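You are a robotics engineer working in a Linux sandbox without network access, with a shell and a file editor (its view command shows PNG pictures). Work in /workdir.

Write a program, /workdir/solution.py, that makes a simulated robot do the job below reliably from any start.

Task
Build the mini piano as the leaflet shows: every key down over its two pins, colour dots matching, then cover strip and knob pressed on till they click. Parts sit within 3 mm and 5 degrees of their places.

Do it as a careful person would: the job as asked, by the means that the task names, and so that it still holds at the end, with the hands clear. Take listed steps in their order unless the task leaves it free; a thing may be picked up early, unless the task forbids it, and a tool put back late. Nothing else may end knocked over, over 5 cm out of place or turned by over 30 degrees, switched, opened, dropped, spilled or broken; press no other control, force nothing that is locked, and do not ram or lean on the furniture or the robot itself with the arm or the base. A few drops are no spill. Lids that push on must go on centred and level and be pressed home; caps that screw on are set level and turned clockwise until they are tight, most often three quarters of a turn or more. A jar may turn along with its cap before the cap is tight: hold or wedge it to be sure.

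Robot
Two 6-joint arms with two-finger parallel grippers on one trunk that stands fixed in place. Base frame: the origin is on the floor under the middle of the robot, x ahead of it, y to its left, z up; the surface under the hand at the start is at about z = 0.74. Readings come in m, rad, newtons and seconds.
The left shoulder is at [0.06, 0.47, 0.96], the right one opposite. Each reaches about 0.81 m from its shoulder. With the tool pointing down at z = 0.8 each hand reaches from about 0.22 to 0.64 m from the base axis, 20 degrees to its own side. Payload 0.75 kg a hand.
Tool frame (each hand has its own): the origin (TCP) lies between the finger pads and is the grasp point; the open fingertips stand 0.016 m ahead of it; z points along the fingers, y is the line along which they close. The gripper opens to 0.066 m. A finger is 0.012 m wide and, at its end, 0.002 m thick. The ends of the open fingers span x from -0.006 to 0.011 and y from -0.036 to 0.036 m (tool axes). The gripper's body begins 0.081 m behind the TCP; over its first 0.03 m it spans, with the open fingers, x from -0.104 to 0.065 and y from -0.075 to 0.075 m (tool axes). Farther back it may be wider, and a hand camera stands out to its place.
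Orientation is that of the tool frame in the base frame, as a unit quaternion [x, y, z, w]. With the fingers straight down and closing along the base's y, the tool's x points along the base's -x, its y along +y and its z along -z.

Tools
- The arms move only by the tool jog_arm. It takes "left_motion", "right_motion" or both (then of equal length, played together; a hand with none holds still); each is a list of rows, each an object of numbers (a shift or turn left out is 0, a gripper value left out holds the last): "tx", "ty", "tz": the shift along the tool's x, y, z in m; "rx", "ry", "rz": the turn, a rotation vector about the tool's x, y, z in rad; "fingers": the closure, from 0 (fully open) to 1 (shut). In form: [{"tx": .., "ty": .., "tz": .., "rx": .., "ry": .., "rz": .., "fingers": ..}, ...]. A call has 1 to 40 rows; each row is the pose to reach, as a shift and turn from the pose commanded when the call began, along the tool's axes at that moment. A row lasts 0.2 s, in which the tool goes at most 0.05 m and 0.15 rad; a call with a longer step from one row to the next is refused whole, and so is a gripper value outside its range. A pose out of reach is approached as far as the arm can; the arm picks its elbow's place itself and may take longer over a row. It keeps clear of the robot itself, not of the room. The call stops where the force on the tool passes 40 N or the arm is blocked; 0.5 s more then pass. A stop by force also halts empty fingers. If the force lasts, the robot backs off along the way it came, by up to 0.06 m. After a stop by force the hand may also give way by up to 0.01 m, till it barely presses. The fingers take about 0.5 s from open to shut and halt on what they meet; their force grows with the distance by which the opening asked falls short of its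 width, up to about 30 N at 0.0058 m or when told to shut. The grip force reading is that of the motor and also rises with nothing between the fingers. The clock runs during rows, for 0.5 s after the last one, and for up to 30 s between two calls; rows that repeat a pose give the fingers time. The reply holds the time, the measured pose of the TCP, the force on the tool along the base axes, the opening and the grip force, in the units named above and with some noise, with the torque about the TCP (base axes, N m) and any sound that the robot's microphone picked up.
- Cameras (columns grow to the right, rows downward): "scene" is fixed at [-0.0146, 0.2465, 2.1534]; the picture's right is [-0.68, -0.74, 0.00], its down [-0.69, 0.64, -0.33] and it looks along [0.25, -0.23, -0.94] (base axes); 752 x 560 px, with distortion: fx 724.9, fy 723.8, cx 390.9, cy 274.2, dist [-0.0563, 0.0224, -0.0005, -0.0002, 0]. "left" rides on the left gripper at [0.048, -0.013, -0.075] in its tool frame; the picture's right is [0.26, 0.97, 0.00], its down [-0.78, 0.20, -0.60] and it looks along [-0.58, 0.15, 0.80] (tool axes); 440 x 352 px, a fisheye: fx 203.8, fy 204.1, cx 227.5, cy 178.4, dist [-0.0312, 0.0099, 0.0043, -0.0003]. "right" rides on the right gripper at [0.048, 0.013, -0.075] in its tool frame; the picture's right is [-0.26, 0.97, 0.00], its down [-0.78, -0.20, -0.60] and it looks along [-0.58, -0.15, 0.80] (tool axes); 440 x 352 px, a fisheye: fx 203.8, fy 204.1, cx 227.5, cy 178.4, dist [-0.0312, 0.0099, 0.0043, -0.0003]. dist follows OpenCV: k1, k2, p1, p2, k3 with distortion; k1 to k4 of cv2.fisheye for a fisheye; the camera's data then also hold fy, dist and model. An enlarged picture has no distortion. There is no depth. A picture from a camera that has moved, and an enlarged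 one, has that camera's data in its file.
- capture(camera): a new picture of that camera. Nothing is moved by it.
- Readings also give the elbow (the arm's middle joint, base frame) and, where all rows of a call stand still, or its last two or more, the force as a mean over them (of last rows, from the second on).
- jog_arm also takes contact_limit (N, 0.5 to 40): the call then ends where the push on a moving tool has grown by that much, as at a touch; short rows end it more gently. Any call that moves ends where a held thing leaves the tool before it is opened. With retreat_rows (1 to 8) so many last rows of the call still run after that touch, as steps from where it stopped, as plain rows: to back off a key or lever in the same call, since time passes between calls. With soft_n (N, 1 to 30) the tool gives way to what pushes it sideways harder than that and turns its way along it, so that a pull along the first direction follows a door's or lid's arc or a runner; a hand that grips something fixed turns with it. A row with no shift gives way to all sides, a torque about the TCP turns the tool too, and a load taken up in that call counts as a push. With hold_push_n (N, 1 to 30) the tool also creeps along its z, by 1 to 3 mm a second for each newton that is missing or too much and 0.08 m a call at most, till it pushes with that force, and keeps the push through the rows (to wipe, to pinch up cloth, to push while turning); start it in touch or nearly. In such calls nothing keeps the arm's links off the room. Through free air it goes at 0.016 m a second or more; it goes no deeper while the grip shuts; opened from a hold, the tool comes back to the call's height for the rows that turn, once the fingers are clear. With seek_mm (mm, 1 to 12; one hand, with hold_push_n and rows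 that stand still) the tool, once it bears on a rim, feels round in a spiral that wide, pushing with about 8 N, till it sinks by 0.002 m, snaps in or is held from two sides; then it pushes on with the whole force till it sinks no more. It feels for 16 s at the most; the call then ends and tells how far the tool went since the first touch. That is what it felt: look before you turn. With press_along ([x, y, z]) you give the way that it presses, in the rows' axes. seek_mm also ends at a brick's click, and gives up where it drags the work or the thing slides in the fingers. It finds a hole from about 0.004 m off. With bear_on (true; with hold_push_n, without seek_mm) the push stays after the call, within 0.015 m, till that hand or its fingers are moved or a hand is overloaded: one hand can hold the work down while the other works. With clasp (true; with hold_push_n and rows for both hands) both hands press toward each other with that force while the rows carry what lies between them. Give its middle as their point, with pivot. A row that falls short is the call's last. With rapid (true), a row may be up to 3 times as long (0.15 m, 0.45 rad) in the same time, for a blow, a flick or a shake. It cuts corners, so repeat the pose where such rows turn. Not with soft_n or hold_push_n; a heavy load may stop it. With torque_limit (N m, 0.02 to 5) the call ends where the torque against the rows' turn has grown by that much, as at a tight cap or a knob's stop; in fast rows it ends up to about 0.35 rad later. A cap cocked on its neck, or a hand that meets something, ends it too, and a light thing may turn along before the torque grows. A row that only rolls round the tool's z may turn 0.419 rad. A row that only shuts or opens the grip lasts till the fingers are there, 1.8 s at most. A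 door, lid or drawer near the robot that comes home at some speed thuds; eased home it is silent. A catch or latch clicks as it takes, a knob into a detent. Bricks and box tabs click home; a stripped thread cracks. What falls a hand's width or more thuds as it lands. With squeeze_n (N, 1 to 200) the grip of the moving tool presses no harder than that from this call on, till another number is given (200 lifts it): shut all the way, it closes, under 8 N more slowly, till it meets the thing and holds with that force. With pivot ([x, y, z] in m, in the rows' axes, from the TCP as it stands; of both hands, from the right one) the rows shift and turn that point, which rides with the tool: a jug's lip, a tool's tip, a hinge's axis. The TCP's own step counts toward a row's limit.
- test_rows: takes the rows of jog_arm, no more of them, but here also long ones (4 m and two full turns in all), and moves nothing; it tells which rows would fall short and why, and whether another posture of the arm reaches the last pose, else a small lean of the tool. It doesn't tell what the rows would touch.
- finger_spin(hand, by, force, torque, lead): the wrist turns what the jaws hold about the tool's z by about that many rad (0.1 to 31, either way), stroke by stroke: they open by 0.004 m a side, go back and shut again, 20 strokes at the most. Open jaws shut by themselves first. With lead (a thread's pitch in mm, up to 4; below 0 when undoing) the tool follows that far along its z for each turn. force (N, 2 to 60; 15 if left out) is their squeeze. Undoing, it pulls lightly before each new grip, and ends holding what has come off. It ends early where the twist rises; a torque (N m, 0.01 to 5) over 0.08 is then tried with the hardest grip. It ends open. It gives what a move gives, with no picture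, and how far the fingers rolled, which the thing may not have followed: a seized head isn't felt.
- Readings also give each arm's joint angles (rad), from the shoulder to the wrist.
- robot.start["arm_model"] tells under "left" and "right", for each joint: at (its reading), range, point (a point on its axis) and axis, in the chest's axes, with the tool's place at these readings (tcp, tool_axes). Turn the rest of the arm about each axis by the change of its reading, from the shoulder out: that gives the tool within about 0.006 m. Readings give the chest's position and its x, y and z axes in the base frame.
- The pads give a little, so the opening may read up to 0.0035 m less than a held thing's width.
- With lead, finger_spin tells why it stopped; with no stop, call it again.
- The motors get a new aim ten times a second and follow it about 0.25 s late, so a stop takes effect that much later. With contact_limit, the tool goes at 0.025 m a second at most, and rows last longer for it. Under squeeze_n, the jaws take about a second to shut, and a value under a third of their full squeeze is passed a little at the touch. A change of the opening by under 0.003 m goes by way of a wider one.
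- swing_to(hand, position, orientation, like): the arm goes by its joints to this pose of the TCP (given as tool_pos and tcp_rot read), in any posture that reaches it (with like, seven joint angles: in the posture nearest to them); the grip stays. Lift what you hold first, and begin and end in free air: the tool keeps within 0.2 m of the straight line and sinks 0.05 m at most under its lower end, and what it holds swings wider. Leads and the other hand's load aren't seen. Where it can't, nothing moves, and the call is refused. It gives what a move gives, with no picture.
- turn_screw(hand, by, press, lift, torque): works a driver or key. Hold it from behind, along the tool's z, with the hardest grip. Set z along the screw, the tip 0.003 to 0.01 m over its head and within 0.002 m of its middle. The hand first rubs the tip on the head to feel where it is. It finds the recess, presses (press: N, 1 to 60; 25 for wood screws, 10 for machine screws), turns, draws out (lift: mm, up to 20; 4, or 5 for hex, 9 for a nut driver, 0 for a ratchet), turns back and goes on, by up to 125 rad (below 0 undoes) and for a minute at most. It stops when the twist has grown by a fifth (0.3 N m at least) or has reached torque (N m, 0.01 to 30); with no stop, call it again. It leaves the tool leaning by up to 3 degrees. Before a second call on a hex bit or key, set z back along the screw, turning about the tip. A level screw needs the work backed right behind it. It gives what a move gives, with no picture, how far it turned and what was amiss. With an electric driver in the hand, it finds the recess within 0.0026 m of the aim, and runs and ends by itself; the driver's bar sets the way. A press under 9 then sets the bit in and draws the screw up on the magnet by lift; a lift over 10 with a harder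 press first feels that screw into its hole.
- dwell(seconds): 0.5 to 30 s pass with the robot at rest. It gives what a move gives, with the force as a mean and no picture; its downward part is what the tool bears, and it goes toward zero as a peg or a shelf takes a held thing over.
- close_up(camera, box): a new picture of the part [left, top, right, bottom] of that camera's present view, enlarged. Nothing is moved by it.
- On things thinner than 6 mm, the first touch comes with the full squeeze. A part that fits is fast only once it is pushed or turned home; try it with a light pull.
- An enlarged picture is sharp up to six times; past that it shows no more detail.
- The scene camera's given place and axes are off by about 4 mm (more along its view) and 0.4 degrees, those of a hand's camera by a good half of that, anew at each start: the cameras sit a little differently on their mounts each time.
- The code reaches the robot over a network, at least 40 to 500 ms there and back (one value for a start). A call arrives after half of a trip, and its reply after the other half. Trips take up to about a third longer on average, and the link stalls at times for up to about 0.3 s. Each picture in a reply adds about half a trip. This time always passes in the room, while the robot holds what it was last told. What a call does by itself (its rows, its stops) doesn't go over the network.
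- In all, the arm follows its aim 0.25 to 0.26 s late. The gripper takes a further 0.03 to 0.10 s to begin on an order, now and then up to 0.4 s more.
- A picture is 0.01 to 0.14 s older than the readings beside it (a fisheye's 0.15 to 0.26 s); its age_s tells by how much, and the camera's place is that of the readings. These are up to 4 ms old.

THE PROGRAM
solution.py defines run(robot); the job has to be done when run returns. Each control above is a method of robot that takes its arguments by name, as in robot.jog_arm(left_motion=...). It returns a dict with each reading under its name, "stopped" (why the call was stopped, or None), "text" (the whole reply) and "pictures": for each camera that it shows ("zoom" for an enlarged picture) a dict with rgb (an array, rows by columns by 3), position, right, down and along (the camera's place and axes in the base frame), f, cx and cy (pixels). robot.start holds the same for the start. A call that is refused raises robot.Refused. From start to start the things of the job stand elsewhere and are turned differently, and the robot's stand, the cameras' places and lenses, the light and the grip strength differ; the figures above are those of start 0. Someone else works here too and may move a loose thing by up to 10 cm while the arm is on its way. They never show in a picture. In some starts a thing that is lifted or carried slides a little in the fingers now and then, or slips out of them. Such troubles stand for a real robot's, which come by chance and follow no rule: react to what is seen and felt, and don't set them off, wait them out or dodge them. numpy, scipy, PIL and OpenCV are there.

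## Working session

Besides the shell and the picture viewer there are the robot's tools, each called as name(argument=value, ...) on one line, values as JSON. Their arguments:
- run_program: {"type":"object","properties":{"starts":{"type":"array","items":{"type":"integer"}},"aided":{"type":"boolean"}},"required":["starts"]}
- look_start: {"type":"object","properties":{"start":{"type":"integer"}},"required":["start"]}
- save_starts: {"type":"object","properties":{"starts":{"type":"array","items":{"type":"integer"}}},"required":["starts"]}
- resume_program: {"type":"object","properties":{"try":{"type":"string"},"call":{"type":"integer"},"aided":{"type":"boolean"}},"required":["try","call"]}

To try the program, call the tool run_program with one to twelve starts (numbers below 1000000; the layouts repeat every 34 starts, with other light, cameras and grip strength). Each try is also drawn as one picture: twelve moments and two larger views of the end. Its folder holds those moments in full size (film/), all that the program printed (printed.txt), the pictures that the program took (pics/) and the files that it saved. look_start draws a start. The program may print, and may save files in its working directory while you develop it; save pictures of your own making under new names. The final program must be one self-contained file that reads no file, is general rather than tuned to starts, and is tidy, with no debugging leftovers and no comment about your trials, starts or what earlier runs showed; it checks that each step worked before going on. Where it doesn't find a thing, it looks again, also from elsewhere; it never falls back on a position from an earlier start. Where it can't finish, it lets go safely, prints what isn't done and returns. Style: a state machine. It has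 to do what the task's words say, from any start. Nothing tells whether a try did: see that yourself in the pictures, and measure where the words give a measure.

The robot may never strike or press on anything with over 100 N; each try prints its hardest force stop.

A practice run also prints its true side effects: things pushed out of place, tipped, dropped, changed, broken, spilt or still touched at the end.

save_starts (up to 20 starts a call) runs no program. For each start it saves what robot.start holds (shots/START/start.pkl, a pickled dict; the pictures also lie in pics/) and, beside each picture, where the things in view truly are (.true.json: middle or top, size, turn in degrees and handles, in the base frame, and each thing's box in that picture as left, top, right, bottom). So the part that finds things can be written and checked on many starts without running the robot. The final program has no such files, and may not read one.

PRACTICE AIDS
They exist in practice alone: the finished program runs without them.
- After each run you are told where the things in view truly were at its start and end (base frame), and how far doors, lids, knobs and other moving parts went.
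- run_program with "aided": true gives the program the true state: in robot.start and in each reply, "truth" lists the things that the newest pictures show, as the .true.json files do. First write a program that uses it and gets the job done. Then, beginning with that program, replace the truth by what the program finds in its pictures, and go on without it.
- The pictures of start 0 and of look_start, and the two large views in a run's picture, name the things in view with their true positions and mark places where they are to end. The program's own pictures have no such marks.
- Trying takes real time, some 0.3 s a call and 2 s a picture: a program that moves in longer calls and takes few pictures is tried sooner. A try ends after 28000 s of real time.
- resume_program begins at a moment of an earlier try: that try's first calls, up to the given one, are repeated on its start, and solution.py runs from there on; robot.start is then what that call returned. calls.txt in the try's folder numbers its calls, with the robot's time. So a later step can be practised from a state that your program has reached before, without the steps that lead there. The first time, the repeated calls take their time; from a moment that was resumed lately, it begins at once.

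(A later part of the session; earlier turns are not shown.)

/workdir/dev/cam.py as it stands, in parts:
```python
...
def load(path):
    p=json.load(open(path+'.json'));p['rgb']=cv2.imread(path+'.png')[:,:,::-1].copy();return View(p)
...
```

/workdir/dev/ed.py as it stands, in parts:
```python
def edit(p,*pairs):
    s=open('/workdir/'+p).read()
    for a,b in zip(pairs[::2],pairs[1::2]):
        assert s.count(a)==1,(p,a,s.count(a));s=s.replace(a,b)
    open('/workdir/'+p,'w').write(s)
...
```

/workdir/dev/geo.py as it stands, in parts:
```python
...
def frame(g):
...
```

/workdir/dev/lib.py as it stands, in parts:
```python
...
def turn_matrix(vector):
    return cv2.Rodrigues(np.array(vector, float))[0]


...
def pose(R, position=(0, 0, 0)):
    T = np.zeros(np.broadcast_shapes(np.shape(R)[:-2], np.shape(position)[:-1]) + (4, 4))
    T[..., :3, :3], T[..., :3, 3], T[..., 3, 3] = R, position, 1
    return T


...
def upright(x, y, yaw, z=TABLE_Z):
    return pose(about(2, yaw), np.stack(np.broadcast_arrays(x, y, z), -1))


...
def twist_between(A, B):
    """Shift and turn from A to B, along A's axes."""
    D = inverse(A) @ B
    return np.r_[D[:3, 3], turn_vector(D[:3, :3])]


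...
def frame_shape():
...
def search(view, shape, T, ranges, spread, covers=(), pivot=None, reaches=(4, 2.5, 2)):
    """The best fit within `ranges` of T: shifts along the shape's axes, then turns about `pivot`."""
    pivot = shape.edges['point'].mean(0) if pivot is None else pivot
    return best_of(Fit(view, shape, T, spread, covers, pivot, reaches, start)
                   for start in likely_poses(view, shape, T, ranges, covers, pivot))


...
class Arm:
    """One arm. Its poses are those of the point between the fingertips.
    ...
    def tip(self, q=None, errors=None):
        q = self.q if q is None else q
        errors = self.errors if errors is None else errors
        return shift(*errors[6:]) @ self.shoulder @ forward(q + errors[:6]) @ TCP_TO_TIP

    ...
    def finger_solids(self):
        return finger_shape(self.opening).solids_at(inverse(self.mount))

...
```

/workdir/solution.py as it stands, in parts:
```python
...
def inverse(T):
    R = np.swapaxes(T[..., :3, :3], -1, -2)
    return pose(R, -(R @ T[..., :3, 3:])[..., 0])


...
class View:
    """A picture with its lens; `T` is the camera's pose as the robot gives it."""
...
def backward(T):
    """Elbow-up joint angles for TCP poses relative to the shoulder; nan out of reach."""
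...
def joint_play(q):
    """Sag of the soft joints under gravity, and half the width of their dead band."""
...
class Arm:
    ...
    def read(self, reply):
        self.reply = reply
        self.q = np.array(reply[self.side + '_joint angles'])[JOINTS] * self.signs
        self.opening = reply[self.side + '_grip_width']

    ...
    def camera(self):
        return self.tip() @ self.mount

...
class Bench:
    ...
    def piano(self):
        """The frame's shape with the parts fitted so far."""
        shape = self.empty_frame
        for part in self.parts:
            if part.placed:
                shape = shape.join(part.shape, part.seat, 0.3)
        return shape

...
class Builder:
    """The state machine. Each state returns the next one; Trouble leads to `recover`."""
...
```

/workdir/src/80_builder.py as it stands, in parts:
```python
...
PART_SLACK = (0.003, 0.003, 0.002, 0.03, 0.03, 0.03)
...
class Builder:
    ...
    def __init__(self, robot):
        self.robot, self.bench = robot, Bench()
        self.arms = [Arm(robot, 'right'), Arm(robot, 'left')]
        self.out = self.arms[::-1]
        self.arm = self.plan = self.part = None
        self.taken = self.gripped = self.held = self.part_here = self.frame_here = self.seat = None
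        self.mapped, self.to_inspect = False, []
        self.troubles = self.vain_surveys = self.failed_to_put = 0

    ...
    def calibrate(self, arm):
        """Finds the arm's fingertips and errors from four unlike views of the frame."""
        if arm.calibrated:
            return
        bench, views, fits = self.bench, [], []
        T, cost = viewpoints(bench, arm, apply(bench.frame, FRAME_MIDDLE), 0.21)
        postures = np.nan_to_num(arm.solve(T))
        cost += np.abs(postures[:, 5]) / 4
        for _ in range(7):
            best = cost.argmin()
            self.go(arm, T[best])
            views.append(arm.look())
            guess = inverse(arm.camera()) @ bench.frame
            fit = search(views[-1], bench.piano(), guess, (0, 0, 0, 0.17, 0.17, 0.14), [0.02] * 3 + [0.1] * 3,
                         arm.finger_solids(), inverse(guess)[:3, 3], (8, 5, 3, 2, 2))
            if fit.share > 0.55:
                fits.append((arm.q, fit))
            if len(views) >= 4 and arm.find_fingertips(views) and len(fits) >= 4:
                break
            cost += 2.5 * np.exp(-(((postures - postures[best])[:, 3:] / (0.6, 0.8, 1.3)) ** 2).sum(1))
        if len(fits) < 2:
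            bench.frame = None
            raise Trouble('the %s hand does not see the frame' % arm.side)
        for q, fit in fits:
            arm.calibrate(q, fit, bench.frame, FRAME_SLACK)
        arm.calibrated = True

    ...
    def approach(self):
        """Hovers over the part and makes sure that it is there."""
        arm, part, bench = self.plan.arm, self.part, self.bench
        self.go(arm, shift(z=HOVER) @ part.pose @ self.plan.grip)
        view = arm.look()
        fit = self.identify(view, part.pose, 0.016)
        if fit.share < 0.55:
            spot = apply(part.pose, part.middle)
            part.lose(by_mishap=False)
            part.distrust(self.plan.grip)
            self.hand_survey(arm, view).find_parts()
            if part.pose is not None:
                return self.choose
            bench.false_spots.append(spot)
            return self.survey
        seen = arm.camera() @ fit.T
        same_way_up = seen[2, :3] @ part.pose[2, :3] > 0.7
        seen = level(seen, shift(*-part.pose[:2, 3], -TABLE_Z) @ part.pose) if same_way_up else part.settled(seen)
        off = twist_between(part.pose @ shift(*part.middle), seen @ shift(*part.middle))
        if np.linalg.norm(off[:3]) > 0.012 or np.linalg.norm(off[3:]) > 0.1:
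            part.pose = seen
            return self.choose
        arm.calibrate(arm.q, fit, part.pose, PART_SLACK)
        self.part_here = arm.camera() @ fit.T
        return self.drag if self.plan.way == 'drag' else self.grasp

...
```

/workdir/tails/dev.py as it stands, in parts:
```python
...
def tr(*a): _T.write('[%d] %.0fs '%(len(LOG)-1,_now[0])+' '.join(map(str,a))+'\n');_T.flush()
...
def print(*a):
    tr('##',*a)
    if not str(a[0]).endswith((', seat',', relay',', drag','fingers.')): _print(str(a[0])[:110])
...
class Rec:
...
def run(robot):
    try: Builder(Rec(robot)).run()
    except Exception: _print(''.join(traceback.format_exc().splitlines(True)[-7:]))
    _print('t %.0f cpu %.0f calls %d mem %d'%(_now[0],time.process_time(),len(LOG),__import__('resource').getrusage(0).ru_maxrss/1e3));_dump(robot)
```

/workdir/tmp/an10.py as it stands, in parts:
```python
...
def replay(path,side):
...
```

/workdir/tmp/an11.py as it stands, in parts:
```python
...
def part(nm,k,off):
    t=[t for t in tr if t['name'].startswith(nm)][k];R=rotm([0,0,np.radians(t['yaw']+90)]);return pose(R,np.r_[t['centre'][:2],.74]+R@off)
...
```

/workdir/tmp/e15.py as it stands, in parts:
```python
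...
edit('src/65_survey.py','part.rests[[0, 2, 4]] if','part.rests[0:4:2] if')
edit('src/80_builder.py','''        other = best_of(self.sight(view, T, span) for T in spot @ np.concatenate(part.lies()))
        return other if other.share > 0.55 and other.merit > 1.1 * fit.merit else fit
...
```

```bash
cd /workdir; cp solution.py tmp/solution_run034.py; ls runs/034_start228; ls runs/034_start228/pics | wc -l; ls runs/034_start228/pics | grep png | tr '\n' ' ' | cut -c1-2500; echo; sed -n 150,175p runs/034_start228/calls.txt | cut -c1-120
```

```text
calls.txt
film
film.png
pics
printed.txt
solution.py
354
000_left.png 000_right.png 000_scene.png 007_scene.png 008_zoom.png 009_zoom.png 010_zoom.png 011_zoom.png 012_zoom.png 014_zoom.png 015_zoom.png 016_zoom.png 017_zoom.png 018_zoom.png 019_zoom.png 020_zoom.png 022_zoom.png 023_zoom.png 024_zoom.png 025_zoom.png 026_zoom.png 027_zoom.png 028_zoom.png 029_zoom.png 031_zoom.png 032_zoom.png 033_zoom.png 036_scene.png 037_zoom.png 038_zoom.png 039_zoom.png 040_zoom.png 043_right.png 046_right.png 050_right.png 054_right.png 057_right.png 062_left.png 065_left.png 069_left.png 072_left.png 077_right.png 079_right.png 081_right.png 084_right.png 086_right.png 090_right.png 092_right.png 094_right.png 097_right.png 099_right.png 102_right.png 106_right.png 109_right.png 111_right.png 113_right.png 117_right.png 120_right.png 123_right.png 125_right.png 127_right.png 129_right.png 134_right.png 138_left.png 140_left.png 143_left.png 145_left.png 148_left.png 151_left.png 157_left.png 161_right.png 163_right.png 165_right.png 168_right.png 171_right.png 174_right.png 176_right.png 179_right.png 181_right.png 183_right.png 187_right.png 189_right.png 193_left.png 196_left.png 198_left.png 200_left.png 202_left.png 205_left.png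 208_left.png 214_left.png 218_right.png 221_left.png 225_right.png 228_left.png 232_right.png 235_left.png 239_right.png 242_left.png 246_right.png 249_left.png 251_left.png 253_left.png 256_left.png 258_left.png 260_left.png 263_left.png 265_left.png 271_left.png 275_right.png 277_right.png 279_right.png 281_right.png 284_right.png 290_right.png 292_right.png 294_right.png 296_right.png 298_right.png 300_right.png 302_right.png 305_right.png 309_right.png 311_scene.png 312_zoom.png 313_zoom.png 314_zoom.png 315_zoom.png 316_zoom.png 318_scene.png 319_zoom.png 320_zoom.png 321_zoom.png 322_zoom.png 323_zoom.png 325_right.png 327_right.png 329_scene.png 330_zoom.png 331_zoom.png 332_zoom.png 333_zoom.png 334_zoom.png 336_scene.png 337_zoom.png 338_zoom.png 339_zoom.png 340_zoom.png 341_zoom.png 343_right.png 345_right.png 347_right.png 349_right.png 352_right.png 354_right.png 357_left.png 359_scene.png 360_zoom.png 361_zoom.png 362_zoom.png 363_zoom.png 364_zoom.png 366_scene.png 367_zoom.png 368_zoom.png 369_zoom.png 370_zoom.png 371_zoom.png 373_right.png 375_right.png 377_right.png 379_right.png 382_right.png 384_right.png 387_left.png 389_left.png 391_left.png 395_right.png 

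150 314.0 s jog_arm
151 314.4 s capture
152 316.0 s jog_arm
153 318.3 s jog_arm
154 320.4 s jog_arm
155 320.7 s capture
156 323.5 s jog_arm
157 323.9 s capture
158 330.8 s jog_arm
159 336.8 s jog_arm
160 337.2 s capture
161 344.9 s jog_arm
162 345.3 s capture
163 348.0 s jog_arm
164 348.4 s capture
165 351.3 s jog_arm
166 351.6 s capture
167 353.8 s jog_arm
168 354.3 s capture
169 355.9 s jog_arm
170 359.1 s jog_arm
171 359.4 s capture
172 368.2 s jog_arm
173 368.6 s capture
174 371.5 s jog_arm
175 374.2 s jog_arm
```

```bash
cd /workdir; cat > tmp/pp.py <<'E'
import sys,glob,cv2,numpy as np
d='/workdir/runs/'+sys.argv[1]+'/pics/';cols=int(sys.argv[2]);s=float(sys.argv[3]);ims=[]
for a in sys.argv[4:]:
    f=glob.glob(d+'%03d_*.png'%int(a))[0];im=cv2.resize(cv2.imread(f),(round(440*s),round(352*s)),interpolation=cv2.INTER_AREA);cv2.putText(im,f.split('/')[-1][:-4],(4,18),0,.6,(0,255,255),2);ims.append(im)
while len(ims)%cols: ims.append(ims[0]*0)
cv2.imwrite('/workdir/tmp/a.png',np.vstack([np.hstack(ims[i:i+cols]) for i in range(0,len(ims),cols)]))
E
python3 tmp/pp.py 034_start228 4 0.9 214 218 221 225 228 232 249 253 263 271 275 277
```

```text
(no output)
```

View /workdir/tmp/a.png

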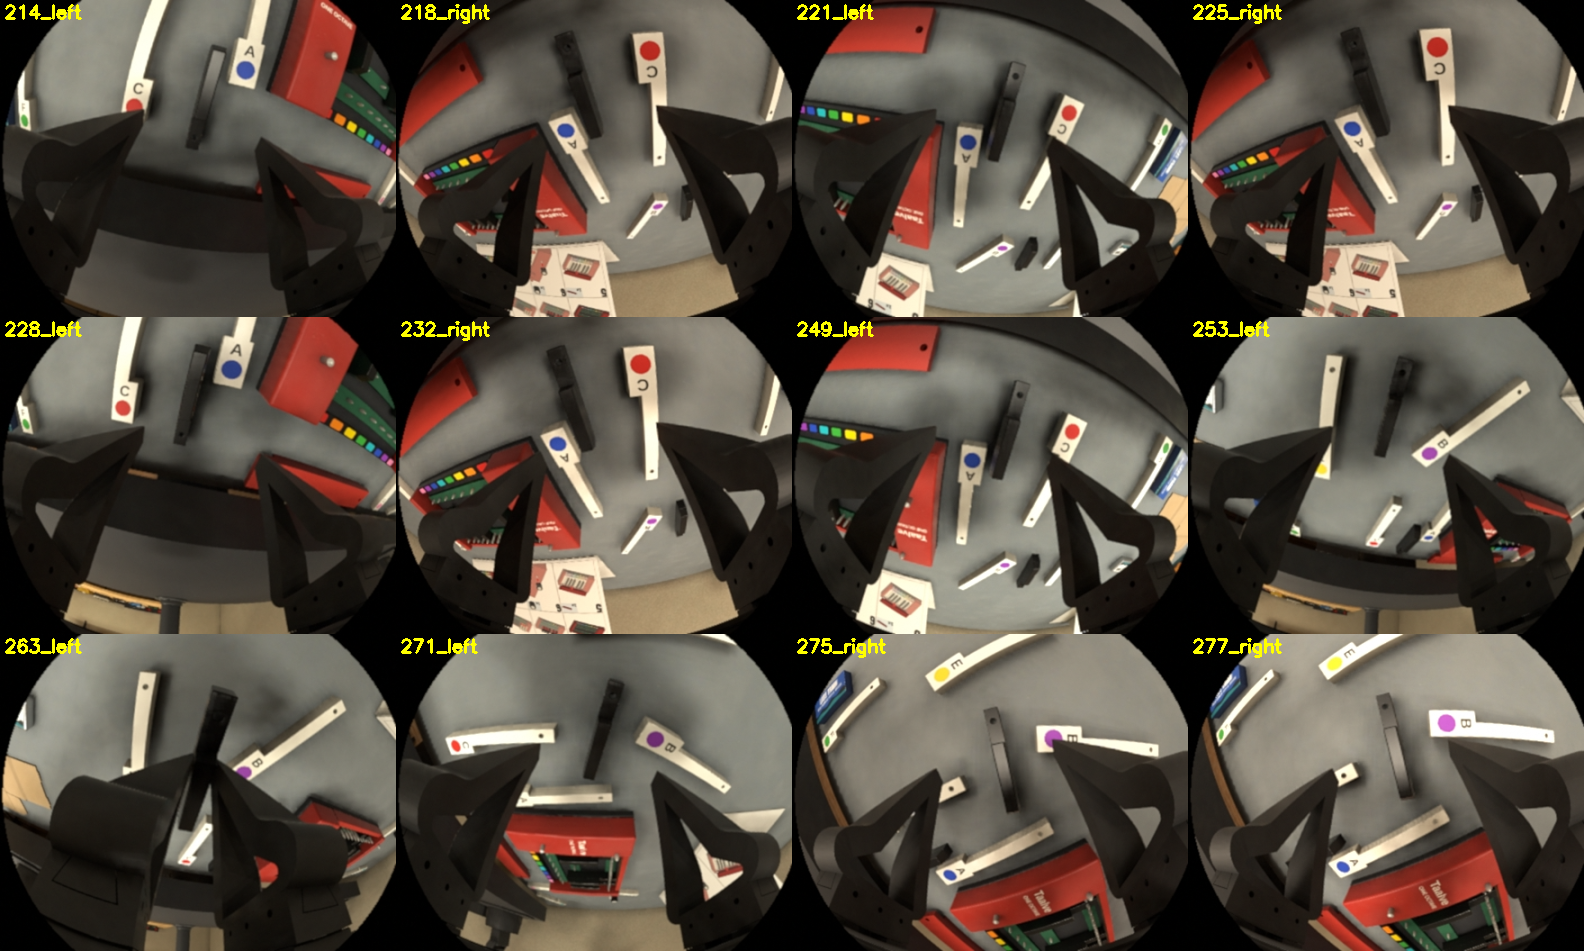

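save_starts(starts=[228])

```text
shots/228: start.pkl, pics/000_scene.true.json, pics/000_right.true.json, pics/000_left.true.json
```

```bash
cd /workdir; cat runs/034_start228/pics/062_left.json; echo; cat runs/034_start228/pics/008_zoom.json; echo; cat tmp/smoke.py; cat tails/dev.py
```

```text
{"position": [0.3212, -0.0357, 0.9353], "right": [0.8009, 0.594, -0.0755], "down": [0.4081, -0.4493, 0.7948], "along": [0.4382, -0.6672, -0.6023], "f": 203.8, "cx": 227.5, "cy": 178.4, "fy": 204.1, "dist": [-0.0312, 0.0099, 0.0043, -0.0003], "model": "fisheye", "age_s": 0.206}
{"position": [0.1053, -0.0446, 1.8437], "right": [-0.1527, -0.9883, 0.0], "down": [-0.973, 0.1503, -0.1754], "along": [0.1733, -0.0268, -0.9845], "f": 1623.7, "cx": 300.8, "cy": 380.3, "age_s": 0.129}
# smoke test: kinematic fake robot, pictures replayed from a log (nearest posture). python3 tmp/smoke.py RUN maxcalls
import sys,os,pickle,glob,importlib.util,numpy as np,cv2
d=sorted(glob.glob('/workdir/runs/%s*'%sys.argv[1]))[0];st,log=pickle.load(open(d+'/log.pkl','rb'))
os.makedirs('/workdir/tmp/smoke',exist_ok=True);os.chdir('/workdir/tmp/smoke')
sp=importlib.util.spec_from_file_location('S','/workdir/solution.py');S=importlib.util.module_from_spec(sp);sp.loader.exec_module(S)
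S.MOST_MISS=9
class Done(BaseException): pass
class R:
    class Refused(Exception): pass
    start=st;i=0;n=0
    def __getattr__(s,name):
        def f(**k):
            s.n+=1
            if s.n>int(sys.argv[2]): raise Done
            key=lambda n,k:(n,k.get('camera'),k.get('hand'),'left_motion' in k)
            order=list(range(s.i,len(log)))+list(range(s.i))
            j=next(j for j in order if key(log[j][0],log[j][1])==key(name,k))
            if j-s.i<4 and j>=s.i: s.i=j+1
            r=dict(log[j][2])
            if r.get('pictures'): r['pictures']={c:{**p,'rgb':cv2.imdecode(p['rgb'],1)} for c,p in r['pictures'].items()}
            return r
        return f
try: S.run(R())
except Done: print('smoke done')
import pickle,time,traceback,functools
np.set_printoptions(precision=1,suppress=True,linewidth=200)
_T=open('trace.txt','w');LOG=[];FITS=[];_now=[0]
def tr(*a): _T.write('[%d] %.0fs '%(len(LOG)-1,_now[0])+' '.join(map(str,a))+'\n');_T.flush()
_print=print
def print(*a):
    tr('##',*a)
    if not str(a[0]).endswith((', seat',', relay',', drag','fingers.')): _print(str(a[0])[:110])
def _small(r): return {a:({c:{**p,'rgb':cv2.imencode('.jpg',np.asarray(p['rgb']),[1,97])[1]} for c,p in b.items()} if a=='pictures' and b else b) for a,b in r.items()}
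class Rec:
    def __init__(s,robot): s.robot=robot;s.start=robot.start;s.Refused=robot.Refused
    def __getattr__(s,n):
        def f(**k):
            r=getattr(s.robot,n)(**k); LOG.append((n,k,_small(r)));_now[0]=r.get('t',_now[0])
            x=[l for l in r.get('text','').split('\n') if l.startswith(('heard','stopped')) or 'short by' in l]
            if x and n!='test_rows': tr('!!',x)
            return r
        return f
_vi=View.__init__
def _vi2(s,p): _vi(s,p);s.index=len(LOG)-1
View.__init__=_vi2
_search=search
def search(view,*a,**k):
    f=_search(view,*a,**k)
    if hasattr(f,'uv'): FITS.append((view.index,f.uv.astype(np.float32),f.matched,f.T,f.share))
    return f
def _wrap(cls,name,post):
    g=getattr(cls,name)
    @functools.wraps(g)
    def f(s,*a,**k):
        pre={n:getattr(s,n,None) for n in ('held','part_here','frame_here','errors','mount','q')};r=g(s,*a,**k);post(s,r,pre,*a);return r
    setattr(cls,name,f)
def _tw(a,b): return twist_between(a,b)*1e3
_wrap(Builder,'sight',lambda s,f,p,*a:tr(' sight %.2f/%d'%(f.share,f.count),_tw(a[1],s.arm.camera()@f.T),'m %.0f up'%f.merit,a[1][2,:3].round().astype(int),'tip',s.plan and (inverse(s.arm.camera()@f.T)@s.arm.tip()-s.plan.grip)[:3,3]*1e3))
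_wrap(Builder,'follow_load',lambda s,f,p,*a:tr(' load %.2f/%d'%(f.share,f.count),_tw(p['held'],s.held),'at',inverse(s.held)[:3,3]*1e3,'w %.1f'%(s.arm.opening*1e3)))
_wrap(Builder,'follow_frame',lambda s,f,p,*a:tr(' frame %.2f/%d'%(f.share,f.count),_tw(p['frame_here'],s.arm.camera()@f.T)))
_wrap(Builder,'hole_errors',lambda s,e,p,*a:tr(' ERR',None if e is None else e.ravel()*1e3))
_wrap(Arm,'find_fingertips',lambda s,e,p,*a:tr(' tips',e,_tw(inverse(p['mount']),inverse(s.mount))))
_wrap(Arm,'calibrate',lambda s,e,p,q,f,T,*a:tr(' cal %.2f'%f.share,_tw(T,s.tip(q,p['errors'])@s.mount@f.T),'->',_tw(T,s.tip(q)@s.mount@f.T)))
_ref=refutes
def refutes(view,shape,new,old,covers):
    a,b=support(view,shape,new.T,old.T,covers),support(view,shape,old.T,new.T,covers)
    if a>3 or old.share<.6: tr('  rival %d:%d %.2f:%.2f'%(a,b,new.share,old.share),_tw(old.T,new.T))
    return _ref(view,shape,new,old,covers)
MOVES=[]
_wrap(Arm,'move_joints',lambda s,e,p,goal,*a:MOVES.append((len(LOG)-1,s.side,p['q'],goal,s.q)))
_wrap(Survey,'find_parts',lambda s,e,p:tr(' unfound',[q.name for q in s.bench.unfound()]))
_wrap(Survey,'measure',lambda s,e,p,v,c,sh,*a:tr('   meas %d %.2f'%(len(sh.edges),e[0]),e[1][:2,3]*1e3))
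def _state(s,r,p):
    if r: tr('->',r.__name__,*(['cost %.1f grip'%s.plan.cost,s.plan.grip[:3,3]*1e3,'z',s.plan.grip[:3,2]*10,'x',np.sign(s.plan.grip[0,0]),'src',s.plan.source[:2,3]*1e3,'goal',s.plan.goal[:2,3]*1e3] if r.__name__=='approach' else []))
    if r and HOOK: HOOK(s,r)
HOOK=None
STATES='survey choose approach grasp drag set_down put_back check_spot line_up find_frame_again lower press release check_seat recover inspect right_part unstick finish'.split()
for _n in [n for n in STATES if hasattr(Builder,n)]: _wrap(Builder,_n,_state)
def _dump(robot):
    L=LOG
    pickle.dump((robot.start,L),open('log.pkl','wb'));pickle.dump(FITS,open('fits.pkl','wb'));pickle.dump(MOVES,open('moves.pkl','wb'))
MOST_TROUBLES=12
def _guard(name):
    g=getattr(Builder,name)
    @functools.wraps(g)
    def f(s):
        try: return g(s)
        except (Trouble,s.robot.Refused): raise
        except Exception as e:
            tr('CRASH',traceback.format_exc());s.troubles+=4;raise Trouble('CRASH '+repr(e))
    setattr(Builder,name,f)
for _n in [n for n in STATES if hasattr(Builder,n)]: _guard(_n)
def run(robot):
    try: Builder(Rec(robot)).run()
    except Exception: _print(''.join(traceback.format_exc().splitlines(True)[-7:]))
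    _print('t %.0f cpu %.0f calls %d mem %d'%(_now[0],time.process_time(),len(LOG),__import__('resource').getrusage(0).ru_maxrss/1e3));_dump(robot)
```

```bash
cd /workdir; cat build.py; cat > tmp/replay.py <<'E'
# replays the pictures of a no-tail try through the dev build. python3 tmp/replay.py RUN_startK lastpic [srcfile]
import sys,os,pickle,glob,json,importlib.util,numpy as np,cv2
tag=sys.argv[1];d='/workdir/runs/'+tag;st=pickle.load(open('/workdir/shots/%s/start.pkl'%tag.split('start')[1],'rb'))
os.makedirs('/workdir/tmp/replay',exist_ok=True);os.chdir('/workdir/tmp/replay')
sp=importlib.util.spec_from_file_location('S',sys.argv[3]);S=importlib.util.module_from_spec(sp);sp.loader.exec_module(S)
S.MOST_MISS=9
class Done(BaseException): pass
P=[f for f in sorted(glob.glob(d+'/pics/*.png')) if '/000_' not in f]
def nxt(c):
    f=P[0]
    if int(f.split('/')[-1][:3])>int(sys.argv[2]): raise Done
    if c not in f.split('/')[-1]:
        S.tr('OUT OF STEP',c,f);f=next(g for g in P if c in g.split('/')[-1])
    del P[:P.index(f)+1];S.tr('PIC',f.split('/')[-1])
    return {**json.load(open(f[:-3]+'json')),'rgb':cv2.imread(f)[...,::-1].copy()}
class R:
    class Refused(Exception): pass
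    start=st
    def capture(s,camera): return dict(pictures={camera:nxt(camera)})
    def close_up(s,camera,box): return dict(pictures=dict(zoom=nxt('zoom')))
A=S.Arm;_i=A.__init__
def init(s,*a): _i(s,*a);s.mount0=s.mount.copy()
A.__init__=init
def send(s,commands,opening=None,**k):
    s.command=np.array(commands[-1]);s.q=s.command+S.joint_play(s.command)[0]
    if opening is not None: s.opening=max(opening,.011)
A.send=send;A.settle_command=lambda s:None
def look(s):
    v=S.View(s.robot.capture(camera=s.side)['pictures'][s.side])
    s.q=S.backward(S.inverse(s.shoulder)@v.T@S.inverse(s.mount0)@S.inverse(S.TCP_TO_TIP));return v
A.look=look
if len(sys.argv)>4: exec(open(sys.argv[4]).read())
else:
  try: S.Builder(S.Rec(R())).run()
  except Done: print('done')
E
cp solution.py tmp/keep.py; python3 build.py tails/dev.py; cp solution.py tmp/dev031.py; cp tmp/keep.py solution.py
time OMP_NUM_THREADS=1 python3 tmp/replay.py 034_start228 143 /workdir/tmp/dev031.py; grep -v -E "meas|zoom|load|ERR|rival" tmp/replay/trace.txt | cut -d' ' -f3- | cut -c1-170 | head -80
```

```text
import sys,glob
parts=[open(f).read().strip('\n') for f in sorted(glob.glob('/workdir/src/*.py'))]
text='\n\n\n'.join(parts)+'\n'
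open('/workdir/dev/lib.py','w').write(text)
for t in sys.argv[1:]: text+='\n\n'+open(t).read()
open('/workdir/solution.py','w').write(text)
compile(text,'solution.py','exec')
done
PIC 007_scene.png
 unfound ['black key']
PIC 036_scene.png
 unfound ['black key']
PIC 043_right.png
PIC 046_right.png
PIC 050_right.png
PIC 054_right.png
 tips True [ 3.1  0.2 -1.8  0.5 -0.1 -0.9]
 cal 0.94 [  7.3   7.3  -1.3 -22.3 -53.6  -0.9] -> [-0.   0.1 -0.  -0.7 -0.8 -0.1]
 cal 0.91 [ -1.2  -0.3   0.4 -13.3 -15.8   3.1] -> [-0.   0.2  0.4 -5.2 -3.4  1. ]
 cal 0.92 [-0.6  1.1 -0.   4.3  0.4 -2. ] -> [-0.1  0.4 -0.1  1.   1.1 -1.5]
 cal 0.97 [ -0.5  -0.7   1.2   2.1 -12.5  -1.1] -> [ -0.4  -0.5   1.    1.4 -10.8  -0.7]
PIC 057_right.png
 unfound []
-> choose
PIC 062_left.png
PIC 065_left.png
PIC 069_left.png
PIC 072_left.png
 tips True [ 1.2 -1.8 -3.2  0.  -0.1  0.2]
 cal 0.64 [ -9.3 -26.5   3.7 -45.6  31.2 -10.5] -> [ 0.1 -0.1 -0.   0.6  1.1 -0.2]
 cal 0.76 [  0.    2.1   4.6 -10.1  -5.4  -2.6] -> [-0.2  1.4  2.  -2.1 -4.7 -0.5]
 cal 0.93 [ 1.9 31.1 -3.4 13.1 19.2 18.5] -> [-1.8 15.5  1.3 -7.9 -2.7 -8.5]
 cal 0.98 [ -1.9  15.    2.1  -8.9   2.3 -14.9] -> [-1.2  9.9  2.3 -8.  -3.2 -8.9]
-> choose
## black key: right arm, seat
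-> approach cost 0.1 grip [-45.    0.    9.6] z [ 1.2 -0.  -9.9] x 1.0 src [ 544.  -145.3] goal [ 420.3 -176.2]
PIC 077_right.png
 sight 0.85/174 [ 0.2  1.3 -0.3 -0.3 -0.1 -2.7] m 122 up [0 0 1] tip [-0.   0.1 61. ]
 cal 0.85 [ 0.2  1.3 -0.3 -0.3 -0.1 -2.7] -> [ 0.2  1.1 -0.3 -0.4 -0.1 -2.7]
-> grasp
PIC 079_right.png
 sight 0.72/146 [-0.2 -0.4 -0.2 -0.5 -0.1  3.9] m 74 up [0 0 1] tip [-1.  -0.2 30.1]
PIC 081_right.png
 sight 0.87/146 [ 0.  -0.1  0.2 -0.4  0.1  0.4] m 109 up [0 0 1] tip [ 1.3 -1.8 -3. ]
PIC 084_right.png
 sight 0.83/146 [ 0.1  0.2  0.  -0.6  0.  -0.1] m 99 up [0 0 1] tip [ 0.7 -0.4 -2.3]
PIC 086_right.png
 sight 0.82/146 [-0.2 -0.1 -0.  -0.5  0.1  0.1] m 97 up [0 0 1] tip [ 1.7 -0.8  0.6]
PIC 090_right.png
-> line_up
PIC 092_right.png
 frame 0.88/147 [-0.3 -0.  -0.3 -2.7 -1.7 -1.8]
-> lower
PIC 094_right.png
 frame 0.86/160 [0.1 0.1 0.2 1.  0.3 0.3]
PIC 097_right.png
 frame 0.86/159 [ 0.  -0.1 -0.2  0.7  0.5 -0. ]
PIC 099_right.png
 frame 0.84/145 [-0.1 -0.1 -0.1  0.9 -0.1 -0.2]
PIC 102_right.png
 frame 0.77/148 [ 0.1  0.1  0.1 -0.6  0.5 -0.4]
-> release
-> check_seat
PIC 106_right.png
 frame 0.88/285 [-0.2 -0.1 -0.  -2.8 -1.6 -0.2]
-> choose
## black key: right arm, seat
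-> approach cost 0.1 grip [-45.    0.    9.6] z [-1.2 -0.  -9.9] x 1.0 src [ 357.9 -577.3] goal [ 420.3 -203. ]
PIC 109_right.png
 sight 0.86/146 [ -1.2   1.4  -0.   -1.1  -0.1 -10.7] m 106 up [0 0 1] tip [ 6.4 -1.3 61.8]
 cal 0.86 [ -1.2   1.4  -0.   -1.1  -0.1 -10.7] -> [ -0.8   1.2   0.   -1.   -0.3 -10.6]
-> grasp
PIC 111_right.png
 sight 0.80/146 [-0.2 -0.   0.1 -1.1  0.  -1.3] m 92 up [0 0 1] tip [ 3.2  0.7 30.9]
PIC 113_right.png
 sight 0.79/154 [ 0.3  0.2  0.2 -1.3 -0.3  5. ] m 100 up [0 0 1] tip [ 1.9  1.1 -0.7]
PIC 117_right.png
-> line_up
PIC 120_right.png
 frame 0.82/263 [-0.2 -0.2  0.1 -1.7 -4.8  0.3]
-> lower
PIC 123_right.png
 frame 0.72/263 [-0.1  0.1  0.3 -1.9  3.7 -0.4]
PIC 125_right.png
 frame 0.72/266 [-0.1  0.   0.1  1.2 -1.1  0.2]
PIC 127_right.png
 frame 0.72/249 [ 0.1  0.1 -0.1  0.7 -2.3  1. ]
PIC 129_right.png
real	0m16.869s
user	0m16.582s
sys	0m0.404s
```

```bash
cd /workdir
cat > tmp/calst.py <<'E'
import glob,re,numpy as np
S=[]
for f in sorted(glob.glob('/workdir/runs/0[23]*/trace.txt')):
    L=open(f).read().split('\n')
    for i,l in enumerate(L):
        if ' tips ' in l and ' cal ' in L[i+1]:
            c=[]
            for m in L[i+1:i+9]:
                if ' cal ' not in m: break
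                v=[float(x) for x in re.findall(r'-?\d+\.\d*',m.split('cal')[1])];c.append((v[0],np.linalg.norm(v[1:4]),np.linalg.norm(v[7:10])))
            c=np.array(c);S+=list(c[:,0])
            if c[:,0].min()<.8 or c[1:,1].max()>8: print(f.split('/')[-2],L[i][:8],c[:,0],c[:,1].round(0),c[:,2].round(1))
print(len(S),np.percentile(S,[0,1,2,5,25,50]))
E
python3 tmp/calst.py; python3 tmp/pp.py 034_start228 4 0.9 62 65 69 72
```

```text
020_start44 [58] 128 [0.89 0.9  0.88 0.94] [19. 12.  6.  7.] [0.1 2.7 2.5 4.9]
021_start68 [258] 49 [0.83 0.75 0.82 0.82] [13.  3.  3.  3.] [0.2 0.6 2.  1.7]
023_start76 [81] 164 [0.93 0.78 0.94 0.89] [27.  6.  3.  2.] [0.1 1.  1.6 0.9]
023_start92 [55] 120 [0.94 0.76 0.94 0.99] [ 7. 23. 10.  7.] [0.1 9.2 6.4 4.8]
025_start119 [31] 62s [0.61 0.91 0.97 0.95] [16. 35. 18. 13.] [ 0.2 13.6  8.6  7.3]
026_start135 [140] 25 [0.81 0.83 0.76 0.85] [16.  5. 10.  2.] [0.1 1.6 3.  1.2]
027_start160 [55] 109 [0.95 0.76 0.92 0.98] [ 9. 23.  9.  7.] [0.1 9.6 6.2 4.7]
030_start202 [112] 20 [0.87 0.9  0.82 0.91] [9. 9. 2. 1.] [0.2 0.8 0.5 0.6]
030_start203 [160] 27 [0.86 0.77 0.87 0.79] [18.  5.  2.  2.] [0.1 0.6 1.  1.1]
031_start191 [111] 20 [0.87 0.87 0.9  0.77] [11.  2.  5.  2.] [0.  0.8 2.6 0.7]
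031_start200 [76] 173 [0.82 0.79 0.87 0.84] [9. 4. 1. 2.] [0.1 1.  0.9 1.6]
032_start209 [141] 21 [0.81 0.86 0.74 0.86] [7. 2. 3. 3.] [0.  0.8 0.9 1.1]
032_start210 [121] 20 [0.88 0.76 0.92 0.85] [16.  0.  1.  1.] [0.1 0.6 0.5 0.7]
032_start215 [162] 28 [0.8  0.85 0.78 0.87] [12.  4.  2.  1.] [0.1 0.5 0.4 0.8]
033_start219 [103] 19 [0.85 0.82 0.88 0.75] [13.  4.  5.  5.] [0.1 0.9 2.6 3. ]
033_start222 [95] 159 [0.84 0.91 0.79 0.9 ] [9. 4. 1. 1.] [0.1 0.5 0.8 0.9]
033_start224 [147] 24 [0.83 0.89 0.76 0.88] [11.  3.  1.  1.] [0.  0.4 0.5 0.4]
728 [0.61 0.76 0.79 0.82 0.89 0.92]
```

View /workdir/tmp/a.png

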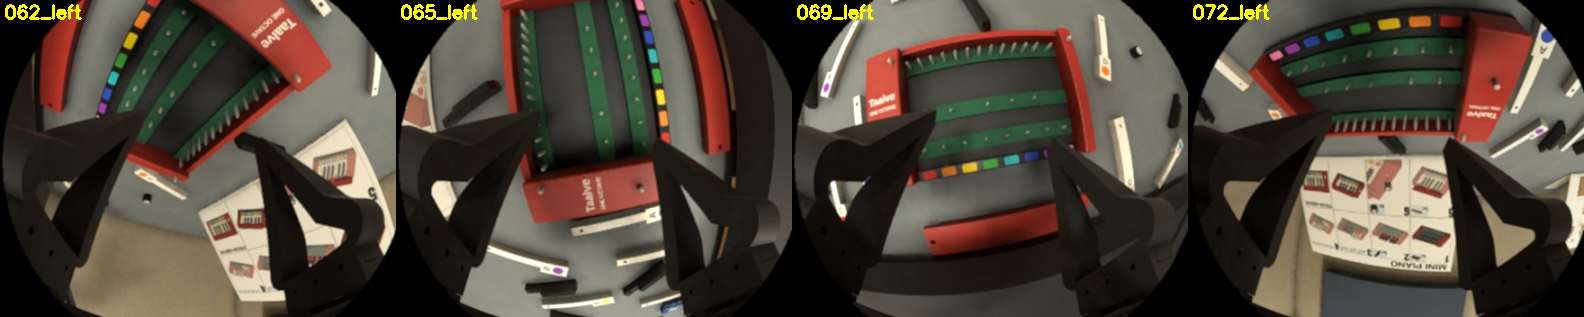

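```bash
cd /workdir; cat > tmp/calset.py <<'E'
import glob,re,pickle,json,cv2,sys,numpy as np
sys.path.insert(0,'/workdir/dev');import lib as S
out=[]
for tag in ['020_start44','023_start92','025_start119','027_start160']+[f.split('/')[-2] for f in sorted(glob.glob('/workdir/runs/0*/trace.txt')) if f.split('/')[-2][:3] in ('025','028','031','033')]:
    d='/workdir/runs/'+tag;L=open(d+'/trace.txt').read().split('\n');st,log=pickle.load(open(d+'/log.pkl','rb'))
    xy=[float(x) for x in re.findall(r'-?\d+\.\d*',next(l for l in L if 'meas' in l).split('meas')[1])][1:]
    for i,l in enumerate(L):
        if '-> approach' in l: break
        if ' tips ' in l and ' cal ' in L[i+1]:
            k=int(l[1:l.index(']')]);side=log[k][1]['camera'];caps=[e for e in log[:k+1] if e[0]=='capture' and e[1]['camera']==side][-4:]
            a=S.Arm(type('r',(),dict(start=st)),side);V=[]
            for e in caps: a.read(e[2]);V.append((a.q,e[2]['pictures'][side]))
            a.robot=a.reply=None;out.append((tag,a,S.upright(xy[0]/1e3,xy[1]/1e3,0.),V))
st=pickle.load(open('/workdir/shots/228/start.pkl','rb'));a=S.Arm(type('r',(),dict(start=st)),'left');V=[]
xy=[float(x) for x in re.findall(r'-?\d+\.\d*',next(l for l in open('/workdir/tmp/replay/trace.txt') if 'meas' in l).split('meas')[1])][1:]
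for n in (62,65,69,72):
    f='/workdir/runs/034_start228/pics/%03d_left.'%n;p={**json.load(open(f+'json')),'rgb':cv2.imread(f+'png')[...,::-1].copy()}
    V.append((S.backward(S.inverse(a.shoulder)@S.View(p).T@S.inverse(a.mount)@S.inverse(S.TCP_TO_TIP)),{**p,'rgb':cv2.imencode('.png',p['rgb'])[1]}))
a.robot=a.reply=None;out.insert(0,('228',a,S.upright(xy[0]/1e3,xy[1]/1e3,0.),V))
pickle.dump(out,open('/workdir/tmp/calset.pkl','wb'));print(len(out))
E
python3 tmp/calset.py; cat > tmp/cal2.py <<'E'
import pickle,sys,time,cv2,numpy as np
sys.path.insert(0,'/workdir/dev');from lib import *
np.set_printoptions(precision=2,suppress=True,linewidth=200)
P=frame_shape();sp=[.02]*3+[.1]*3
for tag,a,F,V in pickle.load(open('/workdir/tmp/calset.pkl','rb')):
    r=[]
    for q,p in V:
        v=View({**p,'rgb':cv2.imdecode(p['rgb'],1)});g=inverse(a.tip(q)@a.mount)@F;t=time.time()
        f=search(v,P,g,(0,0,0,.17,.17,.14),sp,a.finger_solids(),inverse(g)[:3,3],(8,5,3,2,2));t1=time.time()
        h=search(v,P,f.T,(0,.04,.004,.03,0,0),sp,a.finger_solids())
        r.append((f.share,h.share,np.linalg.norm(twist_between(f.T,h.T)[:3])*1e3,t1-t,time.time()-t1))
    r=np.array(r)
    if r[:,2].max()>1 or (r[:,1]-r[:,0]).min()<-.02: print(tag,a.side,r[:,0],r[:,1],r[:,2].round(1),r[:,3:].mean(0))
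E
time OMP_NUM_THREADS=1 python3 tmp/cal2.py
```

```text
Traceback (most recent call last):
  File "/workdir/tmp/calset.py", line 12, in <module>
    for e in caps: a.read(e[2]);V.append((a.q,e[2]['pictures'][side]))
                   ~~~~~~^^^^^^
  File "/workdir/dev/lib.py", line 963, in read
    self.q = np.array(reply[self.side + '_joint angles'])[JOINTS] * self.signs
                      ~~~~~^^^^^^^^^^^^^^^^^^^^^^^^^^^^^
KeyError: 'left_joint angles'
Traceback (most recent call last):
  File "/workdir/tmp/cal2.py", line 5, in <module>
    for tag,a,F,V in pickle.load(open('/workdir/tmp/calset.pkl','rb')):
                                 ~~~~^^^^^^^^^^^^^^^^^^^^^^^^^^^^^^^^
FileNotFoundError: [Errno 2] No such file or directory: '/workdir/tmp/calset.pkl'

real	0m0.290s
user	0m0.266s
sys	0m0.024s
```

```bash
cd /workdir; python3 - <<'E'
s=open('tmp/calset.py').read()
s=s.replace("caps=[e for e in log[:k+1] if e[0]=='capture' and e[1]['camera']==side][-4:]","caps=[j for j,e in enumerate(log[:k+1]) if e[0]=='capture' and e[1]['camera']==side][-4:]")
s=s.replace("for e in caps: a.read(e[2]);V.append((a.q,e[2]['pictures'][side]))","for j in caps: a.read(log[j-1][2]);V.append((a.q,log[j][2]['pictures'][side]))")
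open('tmp/calset.py','w').write(s)
E
python3 tmp/calset.py && time OMP_NUM_THREADS=1 python3 tmp/cal2.py
```

```text
47
228 left [0.63 0.76 0.93 0.98] [0.95 0.97 0.93 0.98] [27.4 25.   0.   0. ] [0.19 0.06]
023_start92 left [0.91 0.72 0.91 0.95] [0.91 0.94 0.91 0.95] [ 0.  24.8  0.   0. ] [0.23 0.06]
027_start160 left [0.93 0.75 0.92 0.96] [0.94 0.95 0.92 0.96] [ 0.  24.7  0.   0. ] [0.21 0.06]
real	0m48.383s
user	0m47.195s
sys	0m2.226s
```

```bash
cd /workdir; nproc; cat > tmp/cal3.py <<'E'
import pickle,sys,time,cv2,numpy as np
sys.path.insert(0,'/workdir/dev');from lib import *
np.set_printoptions(precision=2,suppress=True,linewidth=200)
P=frame_shape();sp=[.02]*3+[.1]*3;rng=np.random.default_rng(int(sys.argv[1]));n=b1=b2=0
for tag,a,F,V in pickle.load(open('/workdir/tmp/calset.pkl','rb'))[int(sys.argv[1])%2::2]:
    for q,p in V:
        v=View({**p,'rgb':cv2.imdecode(p['rgb'],1)});R=[]
        for k in range(5):
            g=pose(turn_matrix(rng.normal(0,.02,3)),rng.normal(0,.005,3))@inverse(a.tip(q)@a.mount)@F
            f=search(v,P,g,(0,0,0,.17,.17,.14),sp,a.finger_solids(),inverse(g)[:3,3],(8,5,3,2,2))
            R.append((f,search(v,P,f.T,(0,.04,.004,.03,0,0),sp,a.finger_solids())))
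        best=max((h for f,h in R),key=lambda f:f.share)
        for f,h in R:
            d=[twist_between(best.T,x.T)[:3]*1e3 for x in (f,h)];n+=1;b1+=np.linalg.norm(d[0])>3
            if np.linalg.norm(d[1])>3: b2+=1;print(tag,a.side,'%.2f %.2f best %.2f'%(f.share,h.share,best.share),d[0],d[1])
print(n,'bad one-stage',b1,'two-stage',b2)
E
export OMP_NUM_THREADS=1; time (python3 tmp/cal3.py 0 > tmp/c0.txt & python3 tmp/cal3.py 1 > tmp/c1.txt; wait); tail -n 14 tmp/c0.txt tmp/c1.txt
```

```text
2
==> tmp/c0.txt <==
480 bad one-stage 18 two-stage 0

==> tmp/c1.txt <==
445 bad one-stage 16 two-stage 0
real	1m58.595s
user	3m40.718s
sys	0m8.860s
```

```bash
cd /workdir; python3 - <<'E'
import sys;sys.path.insert(0,'dev')
from ed import *
p='src/80_builder.py'
edit(p,'''        """Finds the arm's fingertips and errors from four unlike views of the frame."""
''','''        """Finds the arm's fingertips and errors from four unlike views of the frame.

        The rails and the rows of pins also fit when shifted along, so a second search runs that way.
        """
''')
edit(p,'''            guess = inverse(arm.camera()) @ bench.frame
            fit = search(views[-1], bench.piano(), guess, (0, 0, 0, 0.17, 0.17, 0.14), [0.02] * 3 + [0.1] * 3,
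                         arm.finger_solids(), inverse(guess)[:3, 3], (8, 5, 3, 2, 2))
''','''            guess, spread, covers = inverse(arm.camera()) @ bench.frame, [0.02] * 3 + [0.1] * 3, arm.finger_solids()
            fit = search(views[-1], bench.piano(), guess, (0, 0, 0, 0.17, 0.17, 0.14), spread, covers,
                         inverse(guess)[:3, 3], (8, 5, 3, 2, 2))
            fit = search(views[-1], bench.piano(), fit.T, (0, 0.04, 0.004, 0.03, 0, 0), spread, covers)
''')
edit(p,'''        """Hovers over the part and makes sure that it is there."""
''','''        """Hovers over the part and makes sure that it is there.

        Where it is not, the plan is made anew; each time in a row takes more, as the two arms may disagree.
        """
''')
edit(p,'''        if np.linalg.norm(off[:3]) > 0.012 or np.linalg.norm(off[3:]) > 0.1:
            part.pose = seen
            return self.choose
        arm.calibrate(arm.q, fit, part.pose, PART_SLACK)
        self.part_here = arm.camera() @ fit.T
''','''        amiss = max(np.linalg.norm(off[:3]) / 0.012, np.linalg.norm(off[3:]) / 0.1)
        if amiss > 1 + self.new_plans / 2:
            part.pose, self.new_plans = seen, self.new_plans + 1
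            return self.choose
        if amiss < 1:
            arm.calibrate(arm.q, fit, part.pose, PART_SLACK)
        self.part_here, self.new_plans = arm.camera() @ fit.T, 0
''')
edit(p,"self.troubles = self.vain_surveys = self.failed_to_put = 0","self.troubles = self.vain_surveys = self.failed_to_put = self.new_plans = 0")
E
python3 build.py tails/dev.py; cp solution.py tmp/dev035.py; cp tmp/keep.py solution.py; export OMP_NUM_THREADS=1
python3 tmp/replay.py 034_start228 256 /workdir/tmp/dev031.py; grep -A3 -E "PIC (138|140|193|214|218|221|225|228)_" tmp/replay/trace.txt | grep -E "PIC|sight" | cut -d' ' -f3- | cut -c1-90 | head -20; echo ---- new
python3 tmp/replay.py 034_start228 218 /workdir/tmp/dev035.py; grep -A5 "PIC 072" tmp/replay/trace.txt | cut -d' ' -f3-;  grep -A1 -E "PIC (138|157|161|193|214|218)_" tmp/replay/trace.txt | grep -E "PIC|sight" | cut -d' ' -f3- | cut -c1-90 | head -20
```

```text
done
PIC 138_left.png
 sight 0.91/147 [  7.9 -14.8  -1.   -0.7  -0.   -2.8] m 115 up [0 0 1] tip [-5.6 12.8 65.4
PIC 140_left.png
 sight 0.85/164 [ 0.1  0.1 -0.8 -0.3 -0.1  0.9] m 107 up [0 0 1] tip [-1.  -0.1 60.9]
PIC 193_left.png
 sight 0.84/145 [ 9.  12.1  2.6 -0.3  0.  19.5] m 92 up [0 0 1] tip [ -7.8 -11.2  58.9]
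PIC 214_left.png
 sight 0.79/173 [-2.2  2.8 -0.5  1.1 -0.2 11.6] m 103 up [0 0 1] tip [ 1.2 -1.4 57.9]
PIC 218_right.png
 sight 0.75/146 [-2.1 15.4 -0.3  0.1 -0.2 -3.2] m 78 up [0 0 1] tip [  3.8 -10.9  58.6]
PIC 221_left.png
 sight 0.89/146 [ -1.2 -16.2   0.9   0.4  -0.1   1. ] m 109 up [0 0 1] tip [ 0.2 11.5 59.7
PIC 225_right.png
 sight 0.72/146 [ 1.2 16.2 -0.  -0.5 -0.2 -3.1] m 71 up [0 0 1] tip [ -0.3 -14.6  57.1]
PIC 228_left.png
 sight 0.78/180 [  1.3 -16.8  -1.    0.4   0.   16.4] m 107 up [0 0 1] tip [-2.8 15.2 62.4
---- new
Trouble in grasp: the black key is not under the hand
done
PIC 072_left.png
 tips True [ 1.2 -1.8 -3.2  0.  -0.1  0.2]
 cal 0.95 [ -9.5   0.9   2.2 -39.9  61.4  -8.3] -> [ 0.   0.1 -0.  -1.1  1.  -0.7]
 cal 0.97 [ 0.4  3.1 -1.   1.3 -4.2  3. ] -> [ 0.1  1.2 -0.1 -0.5 -1.4 -0.4]
 cal 0.93 [ 0.1  1.4  0.7 -2.6 -1.9  5.6] -> [-0.1  0.7  0.3 -1.2 -1.2  1. ]
 cal 0.98 [ 1.  -1.3  1.2 -1.8  0.4 -3.4] -> [ 0.7 -0.7  0.7 -0.6  1.2 -2.6]
PIC 138_left.png
 sight 0.91/147 [ 4.8  0.8 -2.8  0.  -0.1 -5. ] m 121 up [0 0 1] tip [ 9.6 11.8 71.3]
```

```bash
cd /workdir; export OMP_NUM_THREADS=1; python3 build.py tails/dev.py; timeout 200 python3 tmp/smoke.py 030_start202 130 | tail -2; grep -c CRASH tmp/smoke/trace.txt; python3 build.py; awk 'length>120' solution.py | wc -l; tail -3 solution.py; rm -rf src_run035; cp -r src src_run035; cp solution.py tmp/solution_run035.py
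```

```text
smoke done
0
0

def run(robot):
    Builder(robot).run()
```

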